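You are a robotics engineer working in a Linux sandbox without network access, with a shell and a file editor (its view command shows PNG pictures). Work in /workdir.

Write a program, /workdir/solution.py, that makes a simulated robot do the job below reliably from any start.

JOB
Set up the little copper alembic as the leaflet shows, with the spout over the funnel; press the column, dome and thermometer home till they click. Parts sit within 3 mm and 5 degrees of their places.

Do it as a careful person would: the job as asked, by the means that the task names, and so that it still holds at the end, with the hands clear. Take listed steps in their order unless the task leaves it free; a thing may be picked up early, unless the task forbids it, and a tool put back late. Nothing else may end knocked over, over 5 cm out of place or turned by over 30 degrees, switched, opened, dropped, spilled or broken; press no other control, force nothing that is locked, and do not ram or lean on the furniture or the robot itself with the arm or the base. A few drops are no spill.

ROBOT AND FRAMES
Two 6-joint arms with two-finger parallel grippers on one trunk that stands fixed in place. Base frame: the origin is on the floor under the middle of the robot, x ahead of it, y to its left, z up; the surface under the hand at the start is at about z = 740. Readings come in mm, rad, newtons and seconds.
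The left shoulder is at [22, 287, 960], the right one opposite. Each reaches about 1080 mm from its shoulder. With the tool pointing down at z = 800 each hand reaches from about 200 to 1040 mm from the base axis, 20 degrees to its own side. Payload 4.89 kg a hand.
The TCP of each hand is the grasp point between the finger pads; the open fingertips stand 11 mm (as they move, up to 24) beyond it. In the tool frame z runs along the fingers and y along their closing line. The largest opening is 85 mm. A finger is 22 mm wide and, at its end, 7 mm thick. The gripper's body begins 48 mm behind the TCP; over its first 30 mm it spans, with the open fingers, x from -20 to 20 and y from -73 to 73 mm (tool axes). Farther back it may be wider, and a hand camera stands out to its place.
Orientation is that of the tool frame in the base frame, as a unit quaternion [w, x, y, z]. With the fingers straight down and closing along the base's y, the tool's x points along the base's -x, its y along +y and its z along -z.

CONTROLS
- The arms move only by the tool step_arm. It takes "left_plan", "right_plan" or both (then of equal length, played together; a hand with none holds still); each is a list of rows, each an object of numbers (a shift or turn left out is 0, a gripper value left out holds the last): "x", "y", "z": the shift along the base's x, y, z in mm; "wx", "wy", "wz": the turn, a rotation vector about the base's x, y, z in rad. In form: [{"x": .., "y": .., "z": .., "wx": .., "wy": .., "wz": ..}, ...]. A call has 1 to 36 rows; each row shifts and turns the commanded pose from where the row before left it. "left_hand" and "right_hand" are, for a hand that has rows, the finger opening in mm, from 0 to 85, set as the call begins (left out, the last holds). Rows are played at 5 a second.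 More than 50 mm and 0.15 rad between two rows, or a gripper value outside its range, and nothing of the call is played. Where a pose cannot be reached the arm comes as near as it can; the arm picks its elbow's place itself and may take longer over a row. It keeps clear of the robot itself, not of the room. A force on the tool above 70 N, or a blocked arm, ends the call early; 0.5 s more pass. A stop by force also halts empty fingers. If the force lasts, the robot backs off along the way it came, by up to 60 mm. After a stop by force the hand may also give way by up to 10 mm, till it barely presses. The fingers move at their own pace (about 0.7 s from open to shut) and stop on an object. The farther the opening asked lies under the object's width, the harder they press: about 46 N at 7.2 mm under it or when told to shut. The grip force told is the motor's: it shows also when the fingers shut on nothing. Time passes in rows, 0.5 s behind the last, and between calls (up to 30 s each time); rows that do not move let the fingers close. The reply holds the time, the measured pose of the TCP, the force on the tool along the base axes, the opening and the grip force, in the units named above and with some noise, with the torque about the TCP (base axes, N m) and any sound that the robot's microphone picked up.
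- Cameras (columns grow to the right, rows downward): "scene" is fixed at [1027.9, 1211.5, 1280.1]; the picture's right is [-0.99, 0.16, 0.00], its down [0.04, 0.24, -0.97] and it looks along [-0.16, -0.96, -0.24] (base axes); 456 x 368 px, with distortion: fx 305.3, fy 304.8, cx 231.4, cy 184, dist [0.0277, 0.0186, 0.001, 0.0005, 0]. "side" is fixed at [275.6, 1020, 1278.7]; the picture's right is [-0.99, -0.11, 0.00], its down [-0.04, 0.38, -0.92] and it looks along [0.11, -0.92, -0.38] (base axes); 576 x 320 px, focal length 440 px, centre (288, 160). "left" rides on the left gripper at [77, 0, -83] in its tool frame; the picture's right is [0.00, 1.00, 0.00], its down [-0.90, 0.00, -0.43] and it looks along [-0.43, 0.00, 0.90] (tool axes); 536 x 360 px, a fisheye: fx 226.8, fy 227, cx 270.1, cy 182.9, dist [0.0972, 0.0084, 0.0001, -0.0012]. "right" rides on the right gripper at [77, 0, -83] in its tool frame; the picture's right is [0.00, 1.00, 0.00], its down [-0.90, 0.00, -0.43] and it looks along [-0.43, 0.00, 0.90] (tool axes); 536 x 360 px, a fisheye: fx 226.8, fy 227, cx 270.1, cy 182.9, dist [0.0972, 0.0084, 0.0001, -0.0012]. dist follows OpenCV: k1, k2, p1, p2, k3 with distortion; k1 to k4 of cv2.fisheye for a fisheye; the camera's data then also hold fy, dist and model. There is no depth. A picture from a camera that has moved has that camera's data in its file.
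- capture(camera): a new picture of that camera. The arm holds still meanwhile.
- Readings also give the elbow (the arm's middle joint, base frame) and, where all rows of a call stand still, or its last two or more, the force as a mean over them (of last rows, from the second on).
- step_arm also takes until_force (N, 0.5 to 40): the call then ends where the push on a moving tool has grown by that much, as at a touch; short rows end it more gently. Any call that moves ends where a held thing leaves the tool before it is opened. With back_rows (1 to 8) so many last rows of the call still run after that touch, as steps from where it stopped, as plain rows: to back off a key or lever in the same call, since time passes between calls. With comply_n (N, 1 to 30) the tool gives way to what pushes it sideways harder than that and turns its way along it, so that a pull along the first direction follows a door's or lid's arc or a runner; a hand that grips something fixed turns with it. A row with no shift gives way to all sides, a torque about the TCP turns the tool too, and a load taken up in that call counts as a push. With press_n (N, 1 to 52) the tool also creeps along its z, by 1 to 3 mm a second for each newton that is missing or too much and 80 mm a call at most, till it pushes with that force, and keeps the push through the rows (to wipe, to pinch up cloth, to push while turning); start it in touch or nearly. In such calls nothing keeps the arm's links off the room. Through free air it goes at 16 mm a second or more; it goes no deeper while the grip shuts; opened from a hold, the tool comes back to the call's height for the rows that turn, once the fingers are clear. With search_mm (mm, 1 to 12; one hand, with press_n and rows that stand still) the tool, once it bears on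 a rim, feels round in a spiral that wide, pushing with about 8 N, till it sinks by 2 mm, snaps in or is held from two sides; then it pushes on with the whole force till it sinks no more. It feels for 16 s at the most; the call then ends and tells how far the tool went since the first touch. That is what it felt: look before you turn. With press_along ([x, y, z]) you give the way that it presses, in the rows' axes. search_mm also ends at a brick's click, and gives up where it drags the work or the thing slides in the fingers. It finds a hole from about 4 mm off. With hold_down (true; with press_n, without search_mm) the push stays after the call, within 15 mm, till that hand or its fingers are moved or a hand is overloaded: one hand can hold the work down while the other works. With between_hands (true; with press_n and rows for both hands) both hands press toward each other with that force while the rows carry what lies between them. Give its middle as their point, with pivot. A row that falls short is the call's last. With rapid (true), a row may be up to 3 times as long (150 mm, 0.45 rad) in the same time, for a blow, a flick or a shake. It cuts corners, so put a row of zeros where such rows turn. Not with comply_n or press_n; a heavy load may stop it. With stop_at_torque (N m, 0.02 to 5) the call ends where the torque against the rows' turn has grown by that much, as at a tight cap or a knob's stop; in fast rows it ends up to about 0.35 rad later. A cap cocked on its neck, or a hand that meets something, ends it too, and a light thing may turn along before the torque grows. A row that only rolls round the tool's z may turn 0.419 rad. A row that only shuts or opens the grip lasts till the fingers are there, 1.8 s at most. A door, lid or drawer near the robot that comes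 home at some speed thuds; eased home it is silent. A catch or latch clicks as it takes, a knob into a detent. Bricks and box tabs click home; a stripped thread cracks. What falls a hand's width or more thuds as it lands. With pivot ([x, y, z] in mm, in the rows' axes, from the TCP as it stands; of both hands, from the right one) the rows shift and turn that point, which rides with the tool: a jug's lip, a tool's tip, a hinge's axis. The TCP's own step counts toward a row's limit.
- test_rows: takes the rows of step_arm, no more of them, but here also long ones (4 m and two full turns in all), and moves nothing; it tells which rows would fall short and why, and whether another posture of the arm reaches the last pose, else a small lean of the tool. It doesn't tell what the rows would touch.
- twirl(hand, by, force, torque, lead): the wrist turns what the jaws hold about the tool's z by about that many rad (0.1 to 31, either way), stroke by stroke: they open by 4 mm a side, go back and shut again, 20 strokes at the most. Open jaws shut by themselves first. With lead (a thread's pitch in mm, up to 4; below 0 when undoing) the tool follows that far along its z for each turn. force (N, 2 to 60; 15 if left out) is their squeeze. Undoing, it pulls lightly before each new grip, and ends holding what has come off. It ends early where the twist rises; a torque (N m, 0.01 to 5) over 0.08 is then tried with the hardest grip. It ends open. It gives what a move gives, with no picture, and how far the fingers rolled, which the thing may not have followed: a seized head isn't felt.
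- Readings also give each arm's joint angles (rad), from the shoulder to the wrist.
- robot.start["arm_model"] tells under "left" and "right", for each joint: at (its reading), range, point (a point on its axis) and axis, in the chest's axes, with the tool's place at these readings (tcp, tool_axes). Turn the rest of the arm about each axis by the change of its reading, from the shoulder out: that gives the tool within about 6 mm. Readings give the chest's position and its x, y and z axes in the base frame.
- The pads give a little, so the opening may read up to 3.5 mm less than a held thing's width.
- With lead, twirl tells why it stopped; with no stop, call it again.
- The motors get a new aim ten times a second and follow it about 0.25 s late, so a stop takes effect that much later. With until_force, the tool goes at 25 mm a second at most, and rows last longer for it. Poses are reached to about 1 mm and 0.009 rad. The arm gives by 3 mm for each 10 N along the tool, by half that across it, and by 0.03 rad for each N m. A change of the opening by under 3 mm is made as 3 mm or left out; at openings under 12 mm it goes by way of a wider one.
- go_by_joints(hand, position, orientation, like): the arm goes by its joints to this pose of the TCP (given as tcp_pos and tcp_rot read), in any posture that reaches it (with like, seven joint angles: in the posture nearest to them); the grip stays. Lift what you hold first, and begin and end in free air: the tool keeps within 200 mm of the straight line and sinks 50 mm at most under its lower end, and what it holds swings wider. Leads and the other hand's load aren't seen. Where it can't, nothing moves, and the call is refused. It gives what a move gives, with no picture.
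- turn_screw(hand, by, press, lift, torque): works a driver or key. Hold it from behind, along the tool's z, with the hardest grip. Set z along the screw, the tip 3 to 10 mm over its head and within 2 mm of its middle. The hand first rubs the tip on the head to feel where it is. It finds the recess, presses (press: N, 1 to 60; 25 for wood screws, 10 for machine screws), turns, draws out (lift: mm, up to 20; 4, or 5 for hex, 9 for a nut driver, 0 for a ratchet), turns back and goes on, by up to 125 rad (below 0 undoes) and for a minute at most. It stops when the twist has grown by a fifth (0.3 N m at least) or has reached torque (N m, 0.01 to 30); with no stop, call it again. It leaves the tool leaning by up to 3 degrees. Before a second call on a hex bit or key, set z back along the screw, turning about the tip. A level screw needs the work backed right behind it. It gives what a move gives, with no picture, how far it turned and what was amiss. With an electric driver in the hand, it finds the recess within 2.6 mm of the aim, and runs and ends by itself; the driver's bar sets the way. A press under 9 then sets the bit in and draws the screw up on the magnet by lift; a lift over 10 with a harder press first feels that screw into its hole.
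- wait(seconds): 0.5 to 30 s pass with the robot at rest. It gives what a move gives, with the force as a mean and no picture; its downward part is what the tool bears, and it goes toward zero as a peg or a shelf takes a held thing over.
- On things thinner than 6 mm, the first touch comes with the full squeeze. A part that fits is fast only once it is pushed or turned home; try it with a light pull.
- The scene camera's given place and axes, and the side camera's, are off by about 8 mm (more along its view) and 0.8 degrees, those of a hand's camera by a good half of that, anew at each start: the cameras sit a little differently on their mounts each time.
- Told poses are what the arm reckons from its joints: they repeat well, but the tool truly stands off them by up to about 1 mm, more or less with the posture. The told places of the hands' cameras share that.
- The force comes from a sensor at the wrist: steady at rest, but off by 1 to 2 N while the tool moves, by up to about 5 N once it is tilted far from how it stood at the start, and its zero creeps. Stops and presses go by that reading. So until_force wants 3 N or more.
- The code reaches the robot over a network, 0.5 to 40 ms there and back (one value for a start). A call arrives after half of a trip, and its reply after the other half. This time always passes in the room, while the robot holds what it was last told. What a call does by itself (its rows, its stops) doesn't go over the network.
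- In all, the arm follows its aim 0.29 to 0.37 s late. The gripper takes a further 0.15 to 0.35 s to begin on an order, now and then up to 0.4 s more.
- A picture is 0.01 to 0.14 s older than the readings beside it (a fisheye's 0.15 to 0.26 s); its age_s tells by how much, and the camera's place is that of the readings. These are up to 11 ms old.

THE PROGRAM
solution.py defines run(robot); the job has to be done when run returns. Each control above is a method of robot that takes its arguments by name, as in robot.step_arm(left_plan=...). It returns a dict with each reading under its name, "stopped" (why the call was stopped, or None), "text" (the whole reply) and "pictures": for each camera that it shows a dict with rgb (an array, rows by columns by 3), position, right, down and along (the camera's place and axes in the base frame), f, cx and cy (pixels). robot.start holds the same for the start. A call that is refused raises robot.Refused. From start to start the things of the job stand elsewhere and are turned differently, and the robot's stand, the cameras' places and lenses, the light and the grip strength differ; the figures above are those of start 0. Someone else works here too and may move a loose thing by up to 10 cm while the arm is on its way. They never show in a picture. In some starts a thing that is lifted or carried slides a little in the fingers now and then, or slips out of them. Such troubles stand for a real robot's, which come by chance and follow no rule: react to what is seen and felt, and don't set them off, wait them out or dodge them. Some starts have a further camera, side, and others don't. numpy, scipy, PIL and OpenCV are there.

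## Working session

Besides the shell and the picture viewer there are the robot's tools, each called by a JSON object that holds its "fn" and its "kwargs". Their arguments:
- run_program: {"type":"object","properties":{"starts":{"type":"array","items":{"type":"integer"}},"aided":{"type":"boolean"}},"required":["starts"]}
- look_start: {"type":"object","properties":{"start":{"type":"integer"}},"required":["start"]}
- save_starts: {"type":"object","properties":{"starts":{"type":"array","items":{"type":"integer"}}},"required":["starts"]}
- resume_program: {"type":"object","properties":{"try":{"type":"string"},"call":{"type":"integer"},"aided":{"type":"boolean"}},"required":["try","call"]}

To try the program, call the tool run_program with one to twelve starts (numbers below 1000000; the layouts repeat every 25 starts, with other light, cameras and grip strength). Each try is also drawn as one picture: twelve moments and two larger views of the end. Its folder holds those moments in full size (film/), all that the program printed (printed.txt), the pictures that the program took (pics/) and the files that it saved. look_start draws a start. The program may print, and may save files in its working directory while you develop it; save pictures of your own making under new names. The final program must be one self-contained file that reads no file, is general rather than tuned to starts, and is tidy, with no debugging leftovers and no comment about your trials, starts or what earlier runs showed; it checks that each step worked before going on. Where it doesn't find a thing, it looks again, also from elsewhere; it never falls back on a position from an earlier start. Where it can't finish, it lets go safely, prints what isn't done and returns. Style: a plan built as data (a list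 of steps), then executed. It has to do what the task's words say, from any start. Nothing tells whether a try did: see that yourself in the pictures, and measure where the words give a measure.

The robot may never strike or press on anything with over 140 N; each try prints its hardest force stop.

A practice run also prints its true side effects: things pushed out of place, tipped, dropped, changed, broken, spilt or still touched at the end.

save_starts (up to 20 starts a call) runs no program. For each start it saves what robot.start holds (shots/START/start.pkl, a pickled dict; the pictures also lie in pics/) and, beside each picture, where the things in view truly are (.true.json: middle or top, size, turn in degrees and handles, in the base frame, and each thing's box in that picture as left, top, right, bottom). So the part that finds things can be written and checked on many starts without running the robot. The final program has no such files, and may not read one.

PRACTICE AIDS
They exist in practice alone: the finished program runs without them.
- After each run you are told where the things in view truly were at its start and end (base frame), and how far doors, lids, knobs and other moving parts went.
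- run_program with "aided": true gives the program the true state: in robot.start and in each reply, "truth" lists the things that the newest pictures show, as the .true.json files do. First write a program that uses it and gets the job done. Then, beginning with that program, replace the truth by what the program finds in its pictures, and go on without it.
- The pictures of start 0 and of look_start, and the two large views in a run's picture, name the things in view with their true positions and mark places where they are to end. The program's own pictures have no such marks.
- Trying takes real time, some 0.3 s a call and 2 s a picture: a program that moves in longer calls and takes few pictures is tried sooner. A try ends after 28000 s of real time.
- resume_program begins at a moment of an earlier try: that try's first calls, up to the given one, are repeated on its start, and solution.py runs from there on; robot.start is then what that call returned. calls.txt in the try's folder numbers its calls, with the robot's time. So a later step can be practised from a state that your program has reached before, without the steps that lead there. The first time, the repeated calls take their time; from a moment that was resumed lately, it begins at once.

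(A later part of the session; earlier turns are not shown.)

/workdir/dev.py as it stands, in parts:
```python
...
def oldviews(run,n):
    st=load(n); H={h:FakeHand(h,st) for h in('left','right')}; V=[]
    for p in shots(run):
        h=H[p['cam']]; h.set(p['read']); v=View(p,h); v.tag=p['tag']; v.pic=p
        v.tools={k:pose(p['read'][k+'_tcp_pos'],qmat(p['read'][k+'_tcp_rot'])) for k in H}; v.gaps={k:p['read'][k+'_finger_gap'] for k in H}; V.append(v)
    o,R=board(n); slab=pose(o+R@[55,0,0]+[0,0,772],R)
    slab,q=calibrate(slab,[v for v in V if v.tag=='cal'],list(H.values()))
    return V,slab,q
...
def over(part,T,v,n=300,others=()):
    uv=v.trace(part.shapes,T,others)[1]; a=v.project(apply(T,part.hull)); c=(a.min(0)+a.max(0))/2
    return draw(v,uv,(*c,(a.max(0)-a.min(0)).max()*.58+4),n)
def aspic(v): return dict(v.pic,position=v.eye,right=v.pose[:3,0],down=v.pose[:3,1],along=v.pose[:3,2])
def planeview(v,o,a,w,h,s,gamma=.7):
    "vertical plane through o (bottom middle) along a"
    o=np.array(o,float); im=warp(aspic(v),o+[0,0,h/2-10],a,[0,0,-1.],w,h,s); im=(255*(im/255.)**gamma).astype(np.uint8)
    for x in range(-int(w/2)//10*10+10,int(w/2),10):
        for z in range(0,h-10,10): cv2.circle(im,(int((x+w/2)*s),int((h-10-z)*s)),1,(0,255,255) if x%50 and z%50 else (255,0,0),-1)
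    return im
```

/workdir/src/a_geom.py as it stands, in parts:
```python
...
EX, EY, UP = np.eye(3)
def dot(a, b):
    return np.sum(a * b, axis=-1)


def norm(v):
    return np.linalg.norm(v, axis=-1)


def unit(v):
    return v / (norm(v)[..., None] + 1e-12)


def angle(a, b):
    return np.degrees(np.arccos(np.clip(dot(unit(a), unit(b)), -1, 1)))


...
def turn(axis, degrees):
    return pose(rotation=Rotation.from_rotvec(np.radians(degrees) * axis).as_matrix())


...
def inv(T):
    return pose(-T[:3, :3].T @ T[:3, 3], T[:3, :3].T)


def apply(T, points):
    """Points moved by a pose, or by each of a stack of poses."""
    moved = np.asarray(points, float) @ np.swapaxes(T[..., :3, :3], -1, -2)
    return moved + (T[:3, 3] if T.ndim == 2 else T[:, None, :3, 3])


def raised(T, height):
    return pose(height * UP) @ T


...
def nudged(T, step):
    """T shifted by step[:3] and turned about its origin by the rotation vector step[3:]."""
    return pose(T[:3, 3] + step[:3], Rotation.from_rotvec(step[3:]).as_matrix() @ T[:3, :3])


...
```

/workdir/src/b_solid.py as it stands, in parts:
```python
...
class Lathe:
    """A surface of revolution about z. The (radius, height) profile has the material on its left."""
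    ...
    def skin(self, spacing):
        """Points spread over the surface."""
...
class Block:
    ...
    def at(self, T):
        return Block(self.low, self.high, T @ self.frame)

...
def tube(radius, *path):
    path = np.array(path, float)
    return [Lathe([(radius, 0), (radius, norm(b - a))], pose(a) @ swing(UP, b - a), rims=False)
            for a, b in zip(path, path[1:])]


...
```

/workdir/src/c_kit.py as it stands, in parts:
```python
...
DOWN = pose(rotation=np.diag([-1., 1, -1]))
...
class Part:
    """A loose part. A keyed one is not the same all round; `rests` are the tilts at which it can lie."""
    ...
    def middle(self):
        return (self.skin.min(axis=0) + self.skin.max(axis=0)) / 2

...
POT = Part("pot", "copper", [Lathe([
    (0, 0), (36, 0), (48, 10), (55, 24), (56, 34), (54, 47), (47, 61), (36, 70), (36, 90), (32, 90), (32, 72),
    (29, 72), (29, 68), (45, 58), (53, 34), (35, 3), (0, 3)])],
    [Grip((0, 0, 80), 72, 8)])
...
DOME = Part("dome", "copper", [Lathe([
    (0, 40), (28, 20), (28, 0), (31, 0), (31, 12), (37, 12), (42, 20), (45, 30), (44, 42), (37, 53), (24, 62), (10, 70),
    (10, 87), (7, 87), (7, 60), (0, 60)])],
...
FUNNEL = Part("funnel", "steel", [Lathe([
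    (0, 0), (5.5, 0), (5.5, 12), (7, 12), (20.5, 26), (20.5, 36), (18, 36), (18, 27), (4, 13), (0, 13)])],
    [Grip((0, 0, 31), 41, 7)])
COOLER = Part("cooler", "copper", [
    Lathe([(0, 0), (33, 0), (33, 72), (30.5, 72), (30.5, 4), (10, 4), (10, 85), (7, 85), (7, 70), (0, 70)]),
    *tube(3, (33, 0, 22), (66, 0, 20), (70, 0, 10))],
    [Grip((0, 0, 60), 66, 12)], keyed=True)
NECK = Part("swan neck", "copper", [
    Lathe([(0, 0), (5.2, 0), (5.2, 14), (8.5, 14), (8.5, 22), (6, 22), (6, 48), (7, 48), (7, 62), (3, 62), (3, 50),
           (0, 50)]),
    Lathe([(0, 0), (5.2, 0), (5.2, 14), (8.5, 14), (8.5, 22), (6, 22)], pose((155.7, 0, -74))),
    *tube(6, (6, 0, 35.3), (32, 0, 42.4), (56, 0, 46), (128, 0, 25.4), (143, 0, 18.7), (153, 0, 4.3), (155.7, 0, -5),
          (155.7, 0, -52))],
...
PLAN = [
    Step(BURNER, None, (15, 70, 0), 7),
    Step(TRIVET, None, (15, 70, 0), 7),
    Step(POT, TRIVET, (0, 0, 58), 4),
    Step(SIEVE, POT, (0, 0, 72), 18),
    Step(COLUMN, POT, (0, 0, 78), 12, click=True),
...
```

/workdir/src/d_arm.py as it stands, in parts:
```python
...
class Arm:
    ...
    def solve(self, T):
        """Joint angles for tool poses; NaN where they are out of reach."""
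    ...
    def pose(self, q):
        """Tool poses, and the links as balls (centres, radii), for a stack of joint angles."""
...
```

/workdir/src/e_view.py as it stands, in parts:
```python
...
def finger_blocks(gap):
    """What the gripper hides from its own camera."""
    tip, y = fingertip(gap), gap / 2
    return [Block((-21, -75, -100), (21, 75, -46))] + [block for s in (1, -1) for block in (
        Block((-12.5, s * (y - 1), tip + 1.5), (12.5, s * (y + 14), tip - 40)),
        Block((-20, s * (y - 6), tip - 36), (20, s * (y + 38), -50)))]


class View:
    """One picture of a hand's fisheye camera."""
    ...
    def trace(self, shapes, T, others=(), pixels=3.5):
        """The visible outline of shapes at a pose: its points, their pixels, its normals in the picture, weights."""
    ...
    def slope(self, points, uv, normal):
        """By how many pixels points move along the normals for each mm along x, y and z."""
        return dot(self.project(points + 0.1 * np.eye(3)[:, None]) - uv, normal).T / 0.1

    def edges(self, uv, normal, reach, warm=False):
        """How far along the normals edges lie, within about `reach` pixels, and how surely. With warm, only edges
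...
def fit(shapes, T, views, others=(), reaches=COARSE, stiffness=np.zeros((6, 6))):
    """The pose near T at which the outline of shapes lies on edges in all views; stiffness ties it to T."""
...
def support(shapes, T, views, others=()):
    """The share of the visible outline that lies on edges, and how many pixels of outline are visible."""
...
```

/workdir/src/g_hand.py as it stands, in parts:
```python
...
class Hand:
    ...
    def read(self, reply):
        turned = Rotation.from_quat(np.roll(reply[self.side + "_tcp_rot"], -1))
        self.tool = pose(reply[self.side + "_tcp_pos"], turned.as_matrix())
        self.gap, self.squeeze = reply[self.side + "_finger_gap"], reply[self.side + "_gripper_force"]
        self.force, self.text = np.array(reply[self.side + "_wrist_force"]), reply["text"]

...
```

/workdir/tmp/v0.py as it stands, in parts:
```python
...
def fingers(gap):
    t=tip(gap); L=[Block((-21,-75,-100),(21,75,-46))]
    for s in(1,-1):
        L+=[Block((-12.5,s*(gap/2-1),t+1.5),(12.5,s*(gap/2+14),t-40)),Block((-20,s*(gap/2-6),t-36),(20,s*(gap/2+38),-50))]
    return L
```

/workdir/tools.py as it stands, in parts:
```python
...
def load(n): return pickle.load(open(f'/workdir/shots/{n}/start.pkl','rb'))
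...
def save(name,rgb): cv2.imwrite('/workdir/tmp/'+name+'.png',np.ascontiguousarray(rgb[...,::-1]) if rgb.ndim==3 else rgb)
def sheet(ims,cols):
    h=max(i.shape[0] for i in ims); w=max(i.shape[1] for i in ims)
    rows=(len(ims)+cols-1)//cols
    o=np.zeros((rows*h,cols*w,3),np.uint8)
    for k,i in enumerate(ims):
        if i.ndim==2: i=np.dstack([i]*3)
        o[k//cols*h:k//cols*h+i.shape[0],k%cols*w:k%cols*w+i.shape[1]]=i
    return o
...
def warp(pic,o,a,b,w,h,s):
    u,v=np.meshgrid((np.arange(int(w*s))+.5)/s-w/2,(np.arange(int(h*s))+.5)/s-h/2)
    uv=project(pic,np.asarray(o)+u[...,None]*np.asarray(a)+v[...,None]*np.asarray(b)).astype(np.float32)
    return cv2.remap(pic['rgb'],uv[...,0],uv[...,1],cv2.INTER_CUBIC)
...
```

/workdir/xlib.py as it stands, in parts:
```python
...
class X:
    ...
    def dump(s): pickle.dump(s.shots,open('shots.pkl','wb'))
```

```bash
cd /workdir; cat >> dev.py <<'E'
import copy
PARTS={s.part.name:s.part for s in PLAN}
NAMES={'spirit burner':'burner','iron trivet':'trivet','still pot':'pot','herb sieve':'sieve','still column':'column','onion dome':'dome','little flask':'flask','cooler stand':'stand','little funnel':'funnel','coil cooler':'cooler','swan neck':'swan neck','still thermometer':'thermometer'}
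class H0: pass
def runlog(run):
    L=pickle.load(open(glob.glob(f'/workdir/runs/{run}*/log.pkl')[0],'rb')); H={}
    for s,d in L['hands'].items(): H[s]=H0(); H[s].__dict__.update(d,side=s)
    V=[]
    for e in L['views']:
        h=H[e['side']]; h.tool=e['tool']; h.gap=e['gap']; v=View(e['pic'],h); v.__dict__.update(tag=e['tag'],pic=e['pic'],e=e); V.append(v)
    L['H']=H
    return V,L
def moved(v,T):
    w=copy.copy(v); w.told=T@v.told; w.fingers=(v.fingers[0],T@v.fingers[1]); return w
def inhand(V,name):
    "side views and own views in the frame of the holder, tool turned to z up"
    own=[v for v in V if v.tag==name+' own'][0]; h=own.hand.side
    W=[moved(v,DOWN@inv(v.tools[h])) for v in V if v.tag in(name,name+' own')]
    for w in W: w.fingers=(finger_blocks(w.gaps[h]),DOWN) if w.hand.side==h else (w.fingers[0]+[b.at(inv(w.fingers[1])@DOWN) for b in finger_blocks(w.gaps[h])],w.fingers[1])
    return W
E
cat > tmp/sets.py <<'E'
from dev import *
V6,_,_=oldviews('006',8); V7,_,_=oldviews('007',25)
SETS=[]
for V,name,z,xy in[(V6,'spirit burner',-20,0),(V7,'iron trivet',-62,0),(V7,'still pot',-86,0),(V6,'herb sieve',-44,0),(V6,'still column',-50,0),(V6,'onion dome',-97,0),(V6,'cooler stand',-106,0),(V6,'coil cooler',-71,0),(V6,'little flask',-30,0),(V6,'little funnel',-48,0),(V7,'still thermometer',-43,0),(V6,'swan neck',-58,0)]:
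    W=inhand(V,name); SETS.append([NAMES[name],W,pose((0,41.9 if 'trivet' in name else 0,z))])
E
rm -f tmp/a.png; cat e4.py | head -5; python3 - <<'E'
exec(open('/workdir/tmp/sets.py').read())
for n,W,T in SETS:
    p=PARTS[n]; best=None
    for dz in(-12,-6,0,6,12):
        for yaw,x in (((0,0),(90,0),(180,0),(270,0),(45,0),(135,0),(225,0),(315,0)) if n=='cooler' else ((0,-46),(180,-46)) if p.keyed else ((0,0),)):
            if n=='cooler' and dz: continue
            U=fit(p.shapes,raised(T,dz)@turn(UP,yaw)@pose((x,0,0)),W[::2]); s=support(p.shapes,U,W)[0]
            if best is None or s>best[0]: best=s,U
    U=fit(p.shapes,best[1],W); print(n,len(W),[w.hand.side[0] for w in W],U[:3,3],angle(U[:3,2],UP),round(best[0],2))
    [s for s in SETS if s[0]==n][0][2]=U
pickle.dump([(n,T) for n,W,T in SETS],open('tmp/setposes.pkl','wb'))
E
```

```text
G=[('spirit burner','left',22,44,120),('still pot','left',4,72,170),('herb sieve','left',-6,12,120),
('still column','left',4,70,140),('onion dome','left',-10,20,150),('cooler stand','left',0,74,160),
('coil cooler','right',14,66,160),('little flask','right',22,44,130),('little funnel','right',-10,41,110),('still thermometer','left',-14,32,110),('swan neck','right',4,12,200)]
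def run(robot):
    x=X(robot)
burner 9 ['l', 'r', 'l', 'r', 'l', 'r', 'l', 'r', 'l'] [ -0.26  -0.48 -21.67] 0.6622662360293875 0.58
trivet 7 ['l', 'r', 'l', 'r', 'l', 'r', 'l'] [  1.87  42.39 -62.23] 0.269637262652084 0.54
pot 7 ['l', 'r', 'l', 'r', 'l', 'r', 'l'] [  1.93  -0.67 -86.44] 0.8374632480570403 0.47
sieve 9 ['l', 'r', 'l', 'r', 'l', 'r', 'l', 'r', 'l'] [  0.57  -0.29 -43.73] 1.1467115247403292 0.49
column 9 ['l', 'r', 'l', 'r', 'l', 'r', 'l', 'r', 'l'] [  0.53  -0.33 -48.97] 0.45777846919202414 0.63
dome 9 ['l', 'r', 'l', 'r', 'l', 'r', 'l', 'r', 'l'] [ -1.64  -0.38 -98.81] 2.6627652865536353 0.48
stand 9 ['l', 'r', 'l', 'r', 'l', 'r', 'l', 'r', 'l'] [  -0.26    0.45 -106.18] 0.5385225117708601 0.52
cooler 9 ['r', 'l', 'r', 'l', 'r', 'l', 'r', 'l', 'r'] [  0.69  -0.66 -73.62] 0.5648273688976949 0.49
flask 9 ['r', 'l', 'r', 'l', 'r', 'l', 'r', 'l', 'r'] [  0.96  -0.12 -39.73] 1.2713828087114898 0.56
funnel 9 ['r', 'l', 'r', 'l', 'r', 'l', 'r', 'l', 'r'] [  0.34  -0.59 -53.99] 0.38209273010149386 0.48
thermometer 7 ['r', 'l', 'r', 'l', 'r', 'l', 'r'] [ -0.53  -0.49 -42.5 ] 2.514215829971066 0.53
swan neck 9 ['r', 'l', 'r', 'l', 'r', 'l', 'r', 'l', 'r'] [ 45.77  -1.01 -51.03] 5.020823343794907 0.56
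```

```bash
cd /workdir; rm -f tmp/a.png; cat > tmp/show1.py <<'E'
exec(open('/workdir/tmp/sets.py').read())
PO=dict(pickle.load(open('tmp/setposes.pkl','rb')))
def sideview(p,T,w,n=440):
    d=inv(T)[:3,:3]@(T[:3,3]-w.eye); d[2]=0; a=np.cross(unit(d),UP); size=max(np.ptp(p.skin[:,2]),np.ptp(p.skin[:,1]))*1.2+6; s=n/size
    o=apply(T,[0,0,p.middle[2]]); im=warp(aspic(w),o,T[:3,:3]@a,-T[:3,2],size,size,s); im=(255*(im/255.)**.6).astype(np.uint8)
    P=apply(inv(T),w.trace(p.shapes,T,pixels=2.5)[0]); e=apply(inv(T),w.eye); d=unit(d); P=e+(P-e)*(-(e@d)/((P-e)@d))[:,None]
    for q in P: cv2.circle(im,(int(((q@a)*s+n/2-.5)*8),int(((p.middle[2]-q[2])*s+n/2-.5)*8)),6,(0,255,0),-1,cv2.LINE_AA,3)
    for z in range(0,int(np.ptp(p.skin[:,2]))+10,10): cv2.putText(im,'-%d'%z,(0,int((p.middle[2]-z)*s+n/2+3)),0,.35,(0,255,255))
    return im
ims=[]
for n,W,T in SETS:
    if n in sys.argv[1].split(','):
        for k in map(int,sys.argv[2].split(',')): ims.append(sideview(PARTS[n],PO[n],W[min(k,len(W)-2)]))
save('a',sheet(ims,3))
E
python3 tmp/show1.py dome,pot 1,3,5
```

```text
(no output)
```

View /workdir/tmp/a.png

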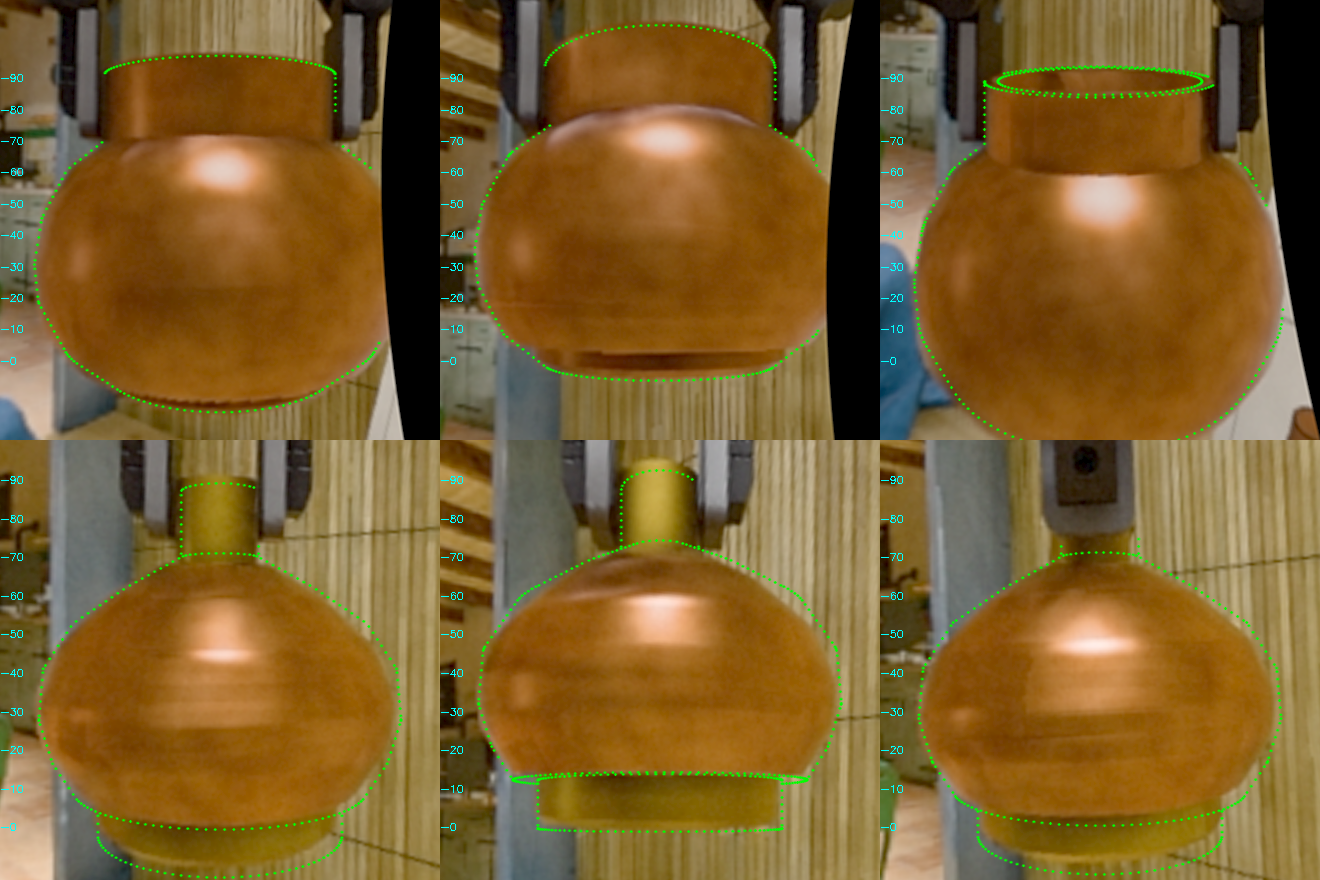

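```bash
cd /workdir; cat > tmp/refine.py <<'E'
exec(open('/workdir/tmp/sets.py').read())
PO=dict(pickle.load(open('tmp/setposes.pkl','rb')))
DATA={n:[[W,PO[n],[]]] for n,W,T in SETS}
for run in sys.argv[2].split(','):
    V,L=runlog(run)
    for n in PARTS:
        W=[v for v in V if v.tag.endswith('pick:'+n) and not v.e['held']]
        S=[v for v in V if v.tag=='/survey']
        first=[v for v in V if v.tag.startswith('/do')][0].e['places']
        T=W[-1].e['places'][n] if W else first[n]
        DATA[n].append([W+[v for v in S if norm(v.eye-T[:3,3])<380],T,[(PARTS[k].shapes,U) for k,U in first.items() if k!=n]])
        W=[v for v in V if v.tag=='/do:'+n]
        if W: DATA[n].append([W,W[-1].e['places'][n],[(PARTS[k].shapes,U) for k,U in W[-1].e['places'].items() if k!=n]])
def refine(name,profiles):
    p=PARTS[name]; K=len(profiles); P=np.concatenate([np.array(a,float) for a in profiles]); own=np.concatenate([[k]*len(a) for k,a in enumerate(profiles)])
    g=-np.ones(P.shape,int); n=0; top=P[:,1].max()
    for i in range(len(P)):
        for c in(0,1):
            if P[i,c]==0 or (c==1 and P[i,1]==top): continue
            if i and own[i]==own[i-1] and P[i,c]==P[i-1,c]: g[i,c]=g[i-1,c]
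            else: g[i,c]=n; n+=1
    P0=P.copy(); D=DATA[name]; seg=np.flatnonzero(own[1:]==own[:-1])
    for reach in(2,2,2,1.4,1.4,1.4,1,1,1,1,.7,.7,.7,.7):
        shapes=[Lathe(P[own==k],p.shapes[k].frame) for k in range(K)]+p.shapes[K:]
        m=n+6*len(D); H=np.diag(np.r_[[.5]*n,np.tile([.03,.03,.03,300,300,300],len(D))]); b=np.zeros(m); sup=[]
        for i in range(len(P)):
            for c in(0,1):
                if g[i,c]>=0: H[g[i,c],g[i,c]]+=.5; b[g[i,c]]+=.5*(P0-P)[i,c]
        for d,(W,T,O) in enumerate(D):
            for v in W:
                pts,uv,nr,w=v.trace(shapes,T,O,2); o,t=v.edges(uv,nr,reach); s=v.slope(pts,uv,nr)
                if not len(pts): continue
                J=np.zeros((len(pts),m)); J[:,n+6*d:n+6*d+6]=np.c_[s,np.cross(pts-T[:3,3],s)]
                l=apply(inv(T),pts); sl=s@T[:3,:3]; rz=np.c_[norm(l[:,:2]),l[:,2]]; srz=np.c_[dot(sl[:,:2],unit(l[:,:2])),sl[:,2]]
                A=P[seg]; R=P[seg+1]-A; sh=np.clip(dot(rz[:,None]-A,R)/dot(R,R),0,1); dist=norm(rz[:,None]-A-sh[...,None]*R); k=dist.argmin(1); on=dist.min(1)<.01; sh=sh[np.arange(len(k)),k]
                for e,wt in((seg[k],1-sh),(seg[k]+1,sh)):
                    for c in(0,1):
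                        ok=on&(g[e,c]>=0); np.add.at(J,(np.flatnonzero(ok),g[e,c][ok]),(wt*srz[:,c])[ok])
                Wt=J.T*(w*t/(1+(o/reach)**2)); H+=Wt@J; b+=Wt@o
        x=np.linalg.solve(H,b); P+=np.where(g>=0,x[np.maximum(g,0)],0)
        for d in range(len(D)): D[d][1]=nudged(D[d][1],x[n+6*d:n+6*d+6])
    for k in range(K): print(name,str([tuple(a) for a in P[own==k].round(1).tolist()]).replace('.0,',',').replace('.0)',')'))
    print('    ',[(T[:3,3].round(1).tolist(),angle(T[:3,2],UP).round(1).item(),round(support(shapes,T,W,O)[0],2).item()) for W,T,O in D]); PO[name]=D[0][1]
for n in PARTS if sys.argv[1]=='all' else sys.argv[1].split(','):
    p=PARTS[n]; refine(n,[s.profile for s in p.shapes[:2 if n=='trivet' else 1]])
pickle.dump(list(PO.items()),open('tmp/setposes.pkl','wb'))
E
python3 - <<'E'
s=open('/workdir/src/c_kit.py').read()
s=s.replace("(0, 0), (36, 0), (48, 10), (55, 24), (56, 34), (54, 47), (47, 61), (36, 70), (36, 90), (32, 90), (32, 72),\n    (29, 72), (29, 68), (45, 58), (53, 34), (35, 3), (0, 3)","(0, 0), (37, 0), (37, 7), (44, 7), (51, 15), (55, 24), (56, 34), (54, 46), (49, 57), (43, 63), (36, 68), (36, 90), (32, 90), (32, 68),\n    (27, 68), (27, 66), (45, 56), (53, 34), (35, 9), (0, 9)")
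s=s.replace("(37, 12), (42, 20), (45, 30), (44, 42), (37, 53), (24, 62), (10, 70),","(36, 12), (41, 19), (44, 28), (43, 39), (37, 50), (24, 60), (10, 68),")
open('/workdir/src/c_kit.py','w').write(s)
E
time python3 tmp/refine.py all 008
```

```text
burner [(0, 0), (21.9, 0), (21.9, 20.5), (18.8, 25.8), (3.9, 28.6), (3.9, 35.4), (2.4, 35.4), (2.4, 42), (0, 42)]
     [([-0.4, -0.4, -21.9], 1.3, 0.62), ([664.9, 76.5, 740.5], 1.2, 0.69), ([540.3, 20.2, 772.6], 0.4, 0.66)]
trivet [(42, 0), (43.8, 0), (43.8, 11.8), (39.9, 11.8), (39.9, 0), (42, 0)]
trivet [(42, 52.1), (45.8, 52.1), (45.8, 62), (40.3, 62), (40.3, 52), (42, 52)]
     [([1.6, 42.3, -62.2], 0.2, 0.68), ([391.4, 320.5, 749.9], 0.1, 0.69), ([541.3, 20.4, 772.0], 0.1, 0.65)]
pot [(0, 0), (36.5, 0), (36.5, 7), (47.4, 7), (52.5, 15.6), (54.5, 23.1), (55.7, 33.4), (53.4, 47.3), (48.7, 56.2), (43.8, 62.9), (35.8, 68.9), (35.8, 90), (33.2, 90), (33.2, 67.7), (26.8, 67.7), (26.8, 67.8), (45, 56), (55.5, 30.3), (35, 9), (0, 9)]
     [([1.1, -0.6, -85.8], 0.4, 0.65), ([612.7, 206.5, 750.2], 0.2, 0.67), ([541.0, 20.6, 827.0], 0.3, 0.68)]
sieve [(0, 0), (30.4, 0), (30.4, 2.7), (2.5, 2.7), (2.5, 23), (6.9, 23.5), (6.9, 35.2), (2, 38), (0, 38)]
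     [([-0.3, 0.1, -43.4], 1.1, 0.66), ([352.8, 41.5, 750.3], 0.9, 0.7), ([541.3, 20.2, 895.8], 1.2, 0.6)]
column [(29.5, 0), (29.9, 0), (29.9, 12.1), (37, 12.1), (37, 15), (35, 15), (35, 52), (32.4, 52), (32.4, 15), (28.4, 15), (28.4, 0), (29.5, 0)]
     [([0.4, -0.4, -49.1], 0.4, 0.64), ([485.7, 165.7, 749.7], 0.2, 0.67), ([541.5, 21.3, 903.6], 0.7, 0.58)]
dome [(0, 40), (28, 20), (28, 0), (29.7, 0), (29.7, 11.6), (35.8, 11.6), (41.8, 18.9), (44.6, 29.7), (43.9, 36), (39.6, 46), (23.4, 60), (10.4, 66.1), (10.4, 87), (8.6, 87), (8.6, 60.2), (0, 60.2)]
     [([-0.9, -0.0, -96.8], 0.5, 0.66), ([365.5, 157.8, 749.7], 0.1, 0.71)]
flask [(0, 0), (21.7, 0), (21.7, 35.4), (10.3, 49.8), (10.3, 62), (7.2, 62), (7.2, 50), (0, 50)]
     [([0.3, -0.0, -39.1], 1.5, 0.63), ([411.4, -444.4, 750.1], 0.9, 0.0)]
stand [(0, 0), (29.4, 0), (29.4, 8.7), (7.7, 8.7), (7.7, 96.3), (36.6, 96.3), (36.6, 106), (35.5, 106), (35.5, 102.4), (0, 102.4)]
     [([-0.9, 0.5, -105.8], 0.6, 0.65), ([581.1, -274.6, 749.9], 0.3, 0.66)]
funnel [(0, 0), (6.3, 0), (6.3, 13.6), (10, 13.6), (20.1, 26.7), (20.1, 36), (17.9, 36), (17.9, 27), (4, 13), (0, 13)]
     [([0.0, -1.4, -53.8], 1.2, 0.6), ([437.9, -273.6, 747.5], 3.0, 0.58)]
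cooler [(0, 0), (32.5, 0), (32.5, 69.4), (30.1, 69.4), (30.1, 4.1), (10.6, 4.1), (10.6, 85), (8.7, 85), (8.7, 68.2), (0, 68.2)]
     [([-0.5, -0.6, -71.1], 0.5, 0.55), ([542.2, -385.8, 746.4], 0.1, 0.59)]
swan neck [(0, 0), (5.3, 0), (5.3, 13.8), (8.8, 13.8), (8.8, 20.8), (6.8, 20.8), (6.8, 43.9), (6.9, 43.9), (6.9, 62), (3.6, 62), (3.6, 50), (0, 50)]
     [([45.5, -1.3, -50.8], 5.2, 0.65), ([356.1, -49.3, 826.8], 0.6, 0.62)]
thermometer [(0, 0), (1.1, 0), (2.2, 2.7), (2.2, 18), (15.9, 18), (15.9, 29), (0, 29)]
     [([0.3, -0.5, -42.9], 0.5, 0.68), ([333.8, -274.6, 749.0], 3.9, 0.69)]
real	0m23.475s
user	0m25.270s
sys	0m1.308s
```

```bash
cd /workdir; cat > tmp/setprof.py <<'E'
import re,textwrap
def setprof(NAME,k,prof):
    s=open('/workdir/src/c_kit.py').read(); i=s.index(NAME+' = Part(')
    for _ in range(k+1): i=s.index('Lathe([',i)+7
    j=s.index(']',i); open('/workdir/src/c_kit.py','w').write(s[:i]+prof+s[j:])
E
python3 - <<'E'
exec(open('/workdir/tmp/setprof.py').read())
setprof('BURNER',0,'(0, 0), (22, 0), (22, 20.5), (18.8, 26), (4, 28.6), (4, 35.5), (2.4, 35.5), (2.4, 42), (0, 42)')
setprof('TRIVET',0,'(42, 0), (43.9, 0), (43.9, 12), (40, 12), (40, 0), (42, 0)')
setprof('TRIVET',1,'(42, 52), (45.9, 52), (45.9, 62), (40.2, 62), (40.2, 52), (42, 52)')
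setprof('POT',0,'(0, 0), (36.5, 0), (36.5, 7), (47.4, 7), (52.5, 15.6), (54.7, 23), (55.8, 33.4), (53.4, 47.3), (48.7, 56.2), (43.8, 62.9), (35.8, 68.9), (35.8, 90), (33.2, 90), (33.2, 68), (26.8, 68), (26.8, 66), (45, 56), (53, 32), (35, 9), (0, 9)')
setprof('SIEVE',0,'(0, 0), (30.4, 0), (30.4, 2.7), (2.5, 2.7), (2.5, 23.5), (6.9, 23.5), (6.9, 35.2), (2, 38), (0, 38)')
setprof('COLUMN',0,'(29, 0), (30, 0), (30, 12), (37, 12), (37, 15), (35, 15), (35, 52), (32.5, 52), (32.5, 15), (28.2, 15), (28.2, 0), (29, 0)')
setprof('DOME',0,'(0, 40), (28, 20), (28, 0), (29.8, 0), (29.8, 12), (35.8, 12), (41.8, 19), (44.6, 29.7), (43.9, 36), (39.6, 46), (23.4, 60), (10.4, 66.1), (10.4, 87), (8.5, 87), (8.5, 60), (0, 60)')
setprof('FLASK',0,'(0, 0), (21.8, 0), (21.8, 35.4), (10.3, 49.8), (10.3, 62), (7.5, 62), (7.5, 50), (0, 50)')
setprof('STAND',0,'(0, 0), (29.6, 0), (29.6, 8.7), (7.7, 8.7), (7.7, 96.2), (36.8, 96.2), (36.8, 106), (35, 106), (35, 101), (0, 101)')
setprof('FUNNEL',0,'(0, 0), (6, 0), (6, 13), (9, 13), (20.3, 26.5), (20.3, 36), (18, 36), (18, 27), (4, 13), (0, 13)')
setprof('COOLER',0,'(0, 0), (32.8, 0), (32.8, 66), (30.2, 66), (30.2, 4), (10.5, 4), (10.5, 85), (8.5, 85), (8.5, 66), (0, 66)')
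setprof('THERMOMETER',0,'(0, 0), (1.1, 0), (2.2, 2.7), (2.2, 18), (16, 18), (16, 29), (0, 29)')
E
rm -f tmp/a.png; python3 tmp/show1.py cooler,funnel 1,3,5
```

```text
(no output)
```

View /workdir/tmp/a.png

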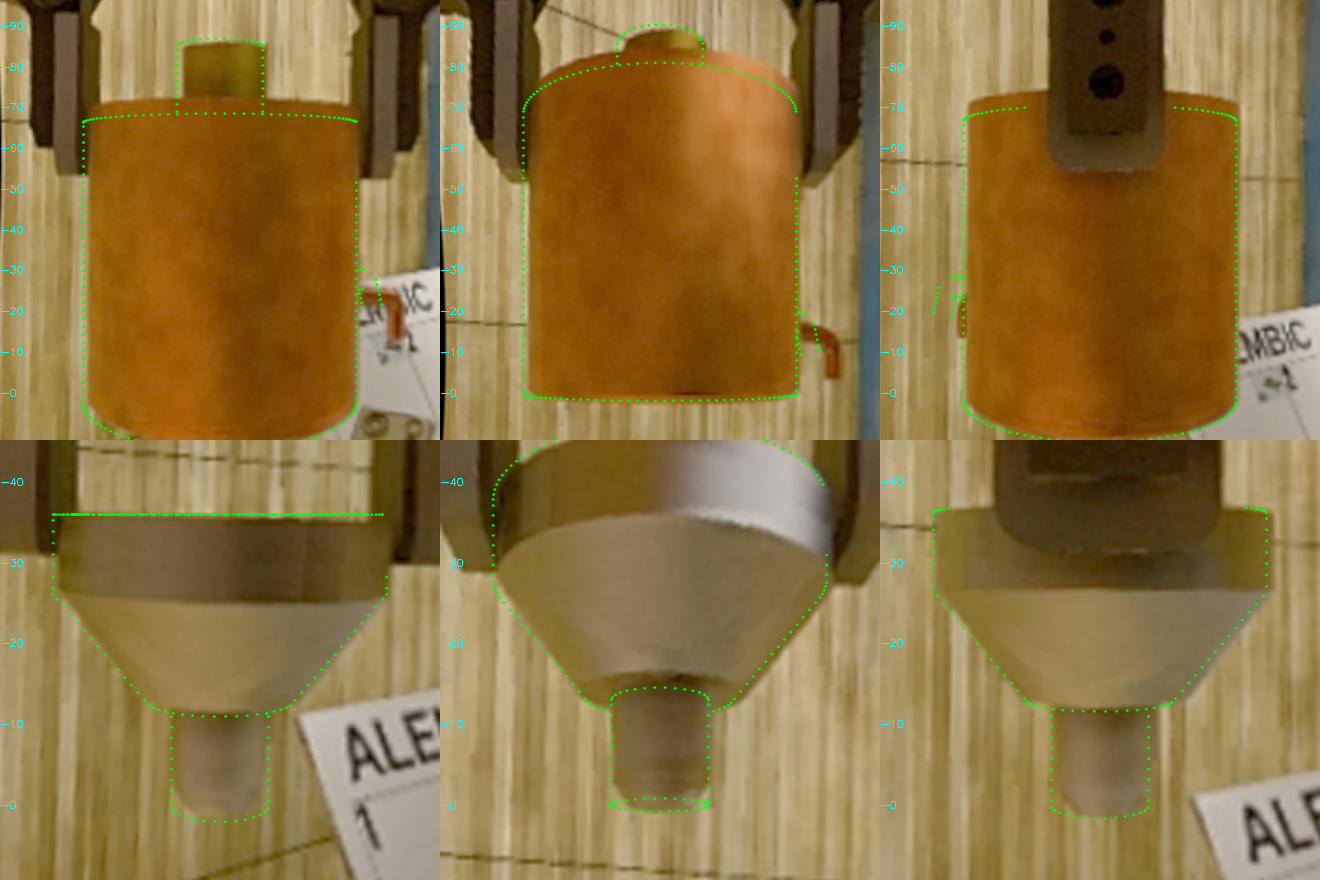

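```bash
cd /workdir; python3 - <<'E'
exec(open('/workdir/tmp/setprof.py').read())
setprof('FUNNEL',0,'(0, 0), (4.5, 0), (6, 2.5), (6, 13), (9, 13), (20.3, 26), (20.3, 36), (18, 36), (18, 27), (4, 13), (0, 13)')
setprof('COOLER',0,'(0, 0), (31, 0), (32.8, 3), (32.8, 70), (30.2, 70), (30.2, 4), (10.5, 4), (10.5, 85), (8.5, 85), (8.5, 66), (0, 66)')
E
rm -f tmp/a.png; python3 - <<'E'
from dev import *
V,_,_=oldviews('007',25)
T=pose((522,-378,750))@turn(UP,-112-90)@pose((-20.5,0,0))
ims=[over(COOLER,T,V[i],330) for i in(14,15,16,17)]
for i in(14,15,17,13):
    im=planeview(V[i],apply(T,[40,0,0]),T[:3,0],100,100,3.3); ims.append(im)
T=pose((436,-274,750))
ims+=[over(FUNNEL,T,V[i],330) for i in(13,17,9,10)]
save('a',sheet(ims,4))
E
```

```text
(no output)
```

View /workdir/tmp/a.png

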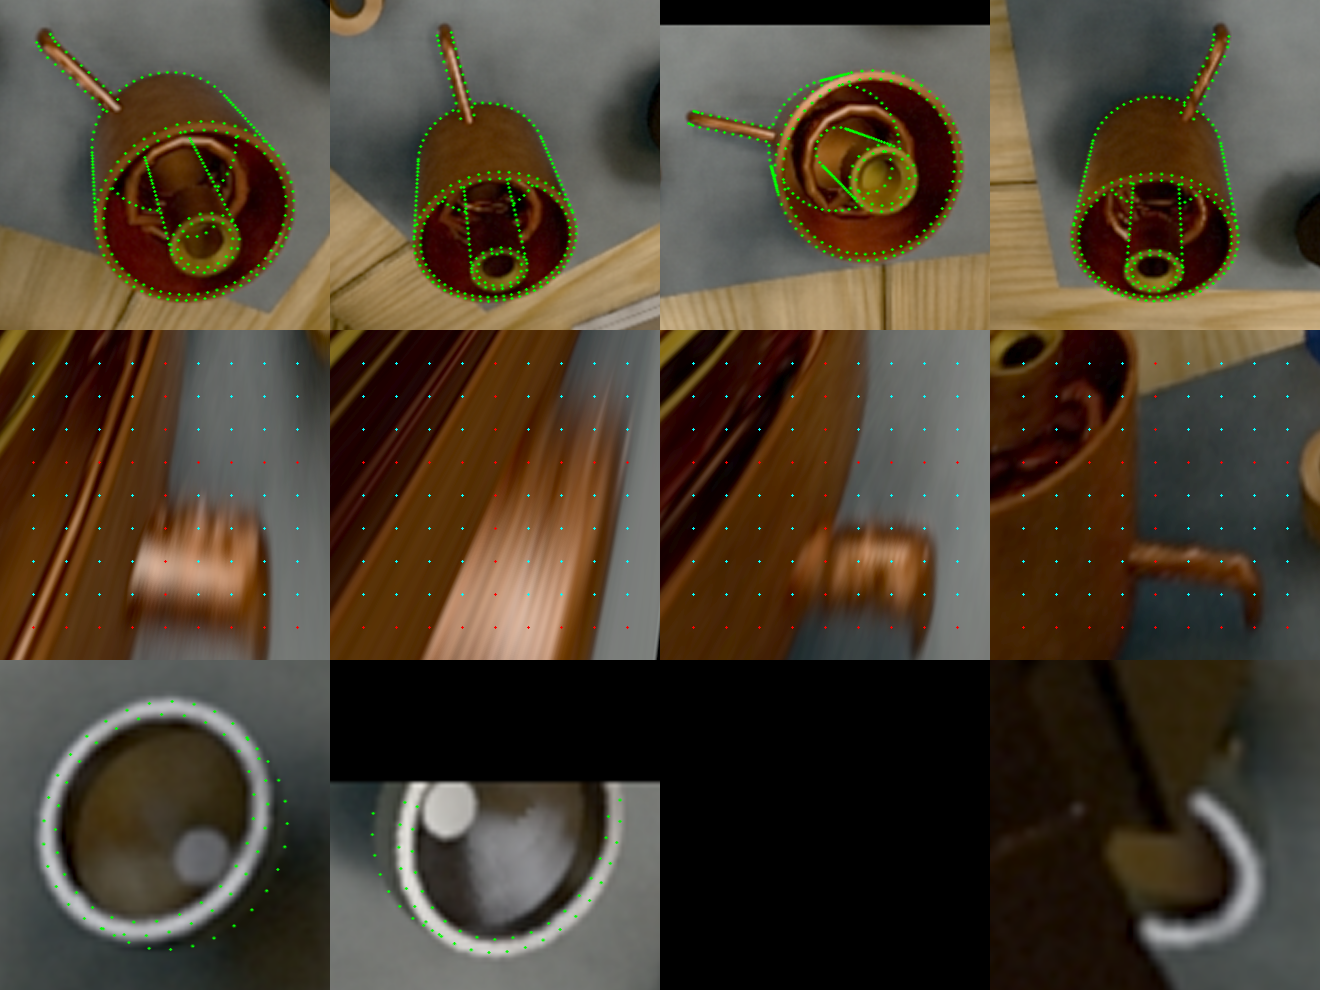

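```bash
cd /workdir; python3 - <<'E'
exec(open('/workdir/tmp/setprof.py').read())
setprof('FUNNEL',0,'(0, 0), (4.5, 0), (6, 2.5), (6, 13), (9, 13), (20.3, 26), (20.3, 36), (17.5, 36), (17.5, 27), (6.5, 14), (5, 14), (5, 14.5), (0, 14.5)')
setprof('COOLER',0,'(0, 0), (31, 0), (32.8, 3), (32.8, 70), (30.2, 70), (30.2, 4), (10.5, 4), (10.5, 85), (6.8, 85), (6.8, 66), (0, 66)')
s=open('/workdir/src/c_kit.py').read()
s=s.replace("*tube(3, (33, 0, 22), (66, 0, 20), (70, 0, 10))","*tube(3, (33, 0, 22), (67, 0, 18), (70, 0, 15), (70, 0, 4))")
open('/workdir/src/c_kit.py','w').write(s)
E
python3 tmp/refine.py funnel,cooler,thermometer,sieve 008; rm -f tmp/a.png; python3 - <<'E'
exec(open('/workdir/tmp/sets.py').read())
PO=dict(pickle.load(open('tmp/setposes.pkl','rb')))
S={n:W for n,W,T in SETS}
ims=[over(NECK,PO['swan neck'],S['swan neck'][k],440) for k in(1,3,5)]
ims+=[over(PARTS[n],PO[n],S[n][k],440) for n,k in(('sieve',1),('burner',5),('stand',5))]
save('a',sheet(ims,3))
E
```

```text
funnel [(0, 0), (3.9, 0), (6.5, 3), (6.5, 13.7), (10, 13.7), (20.1, 26.8), (20.1, 36), (18, 36), (18, 27), (6.5, 14.2), (5.4, 14.2), (5.4, 14.3), (0, 14.3)]
     [([-0.1, -1.3, -53.9], 1.2, 0.59), ([438.4, -273.1, 747.6], 4.1, 0.6)]
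cooler [(0, 0), (31.6, 0), (32.5, 3.4), (32.5, 69.3), (30.2, 69.3), (30.2, 4.4), (10.6, 4.4), (10.6, 85), (8.8, 85), (8.8, 66.1), (0, 66.1)]
     [([-1.3, -0.6, -71.5], 1.0, 0.56), ([542.1, -385.5, 746.5], 0.4, 0.58)]
thermometer [(0, 0), (1.2, 0), (2.2, 2.9), (2.2, 18), (15.9, 18), (15.9, 29), (0, 29)]
     [([0.3, -0.5, -42.9], 0.5, 0.68), ([333.8, -274.7, 749.0], 3.9, 0.69)]
sieve [(0, 0), (30.4, 0), (30.4, 2.7), (2.5, 2.7), (2.5, 23.4), (6.9, 23.4), (6.9, 35.2), (1.8, 38), (0, 38)]
     [([-0.4, 0.1, -43.4], 1.0, 0.66), ([352.8, 41.5, 750.4], 0.9, 0.7), ([541.2, 20.4, 895.7], 1.1, 0.61)]
```

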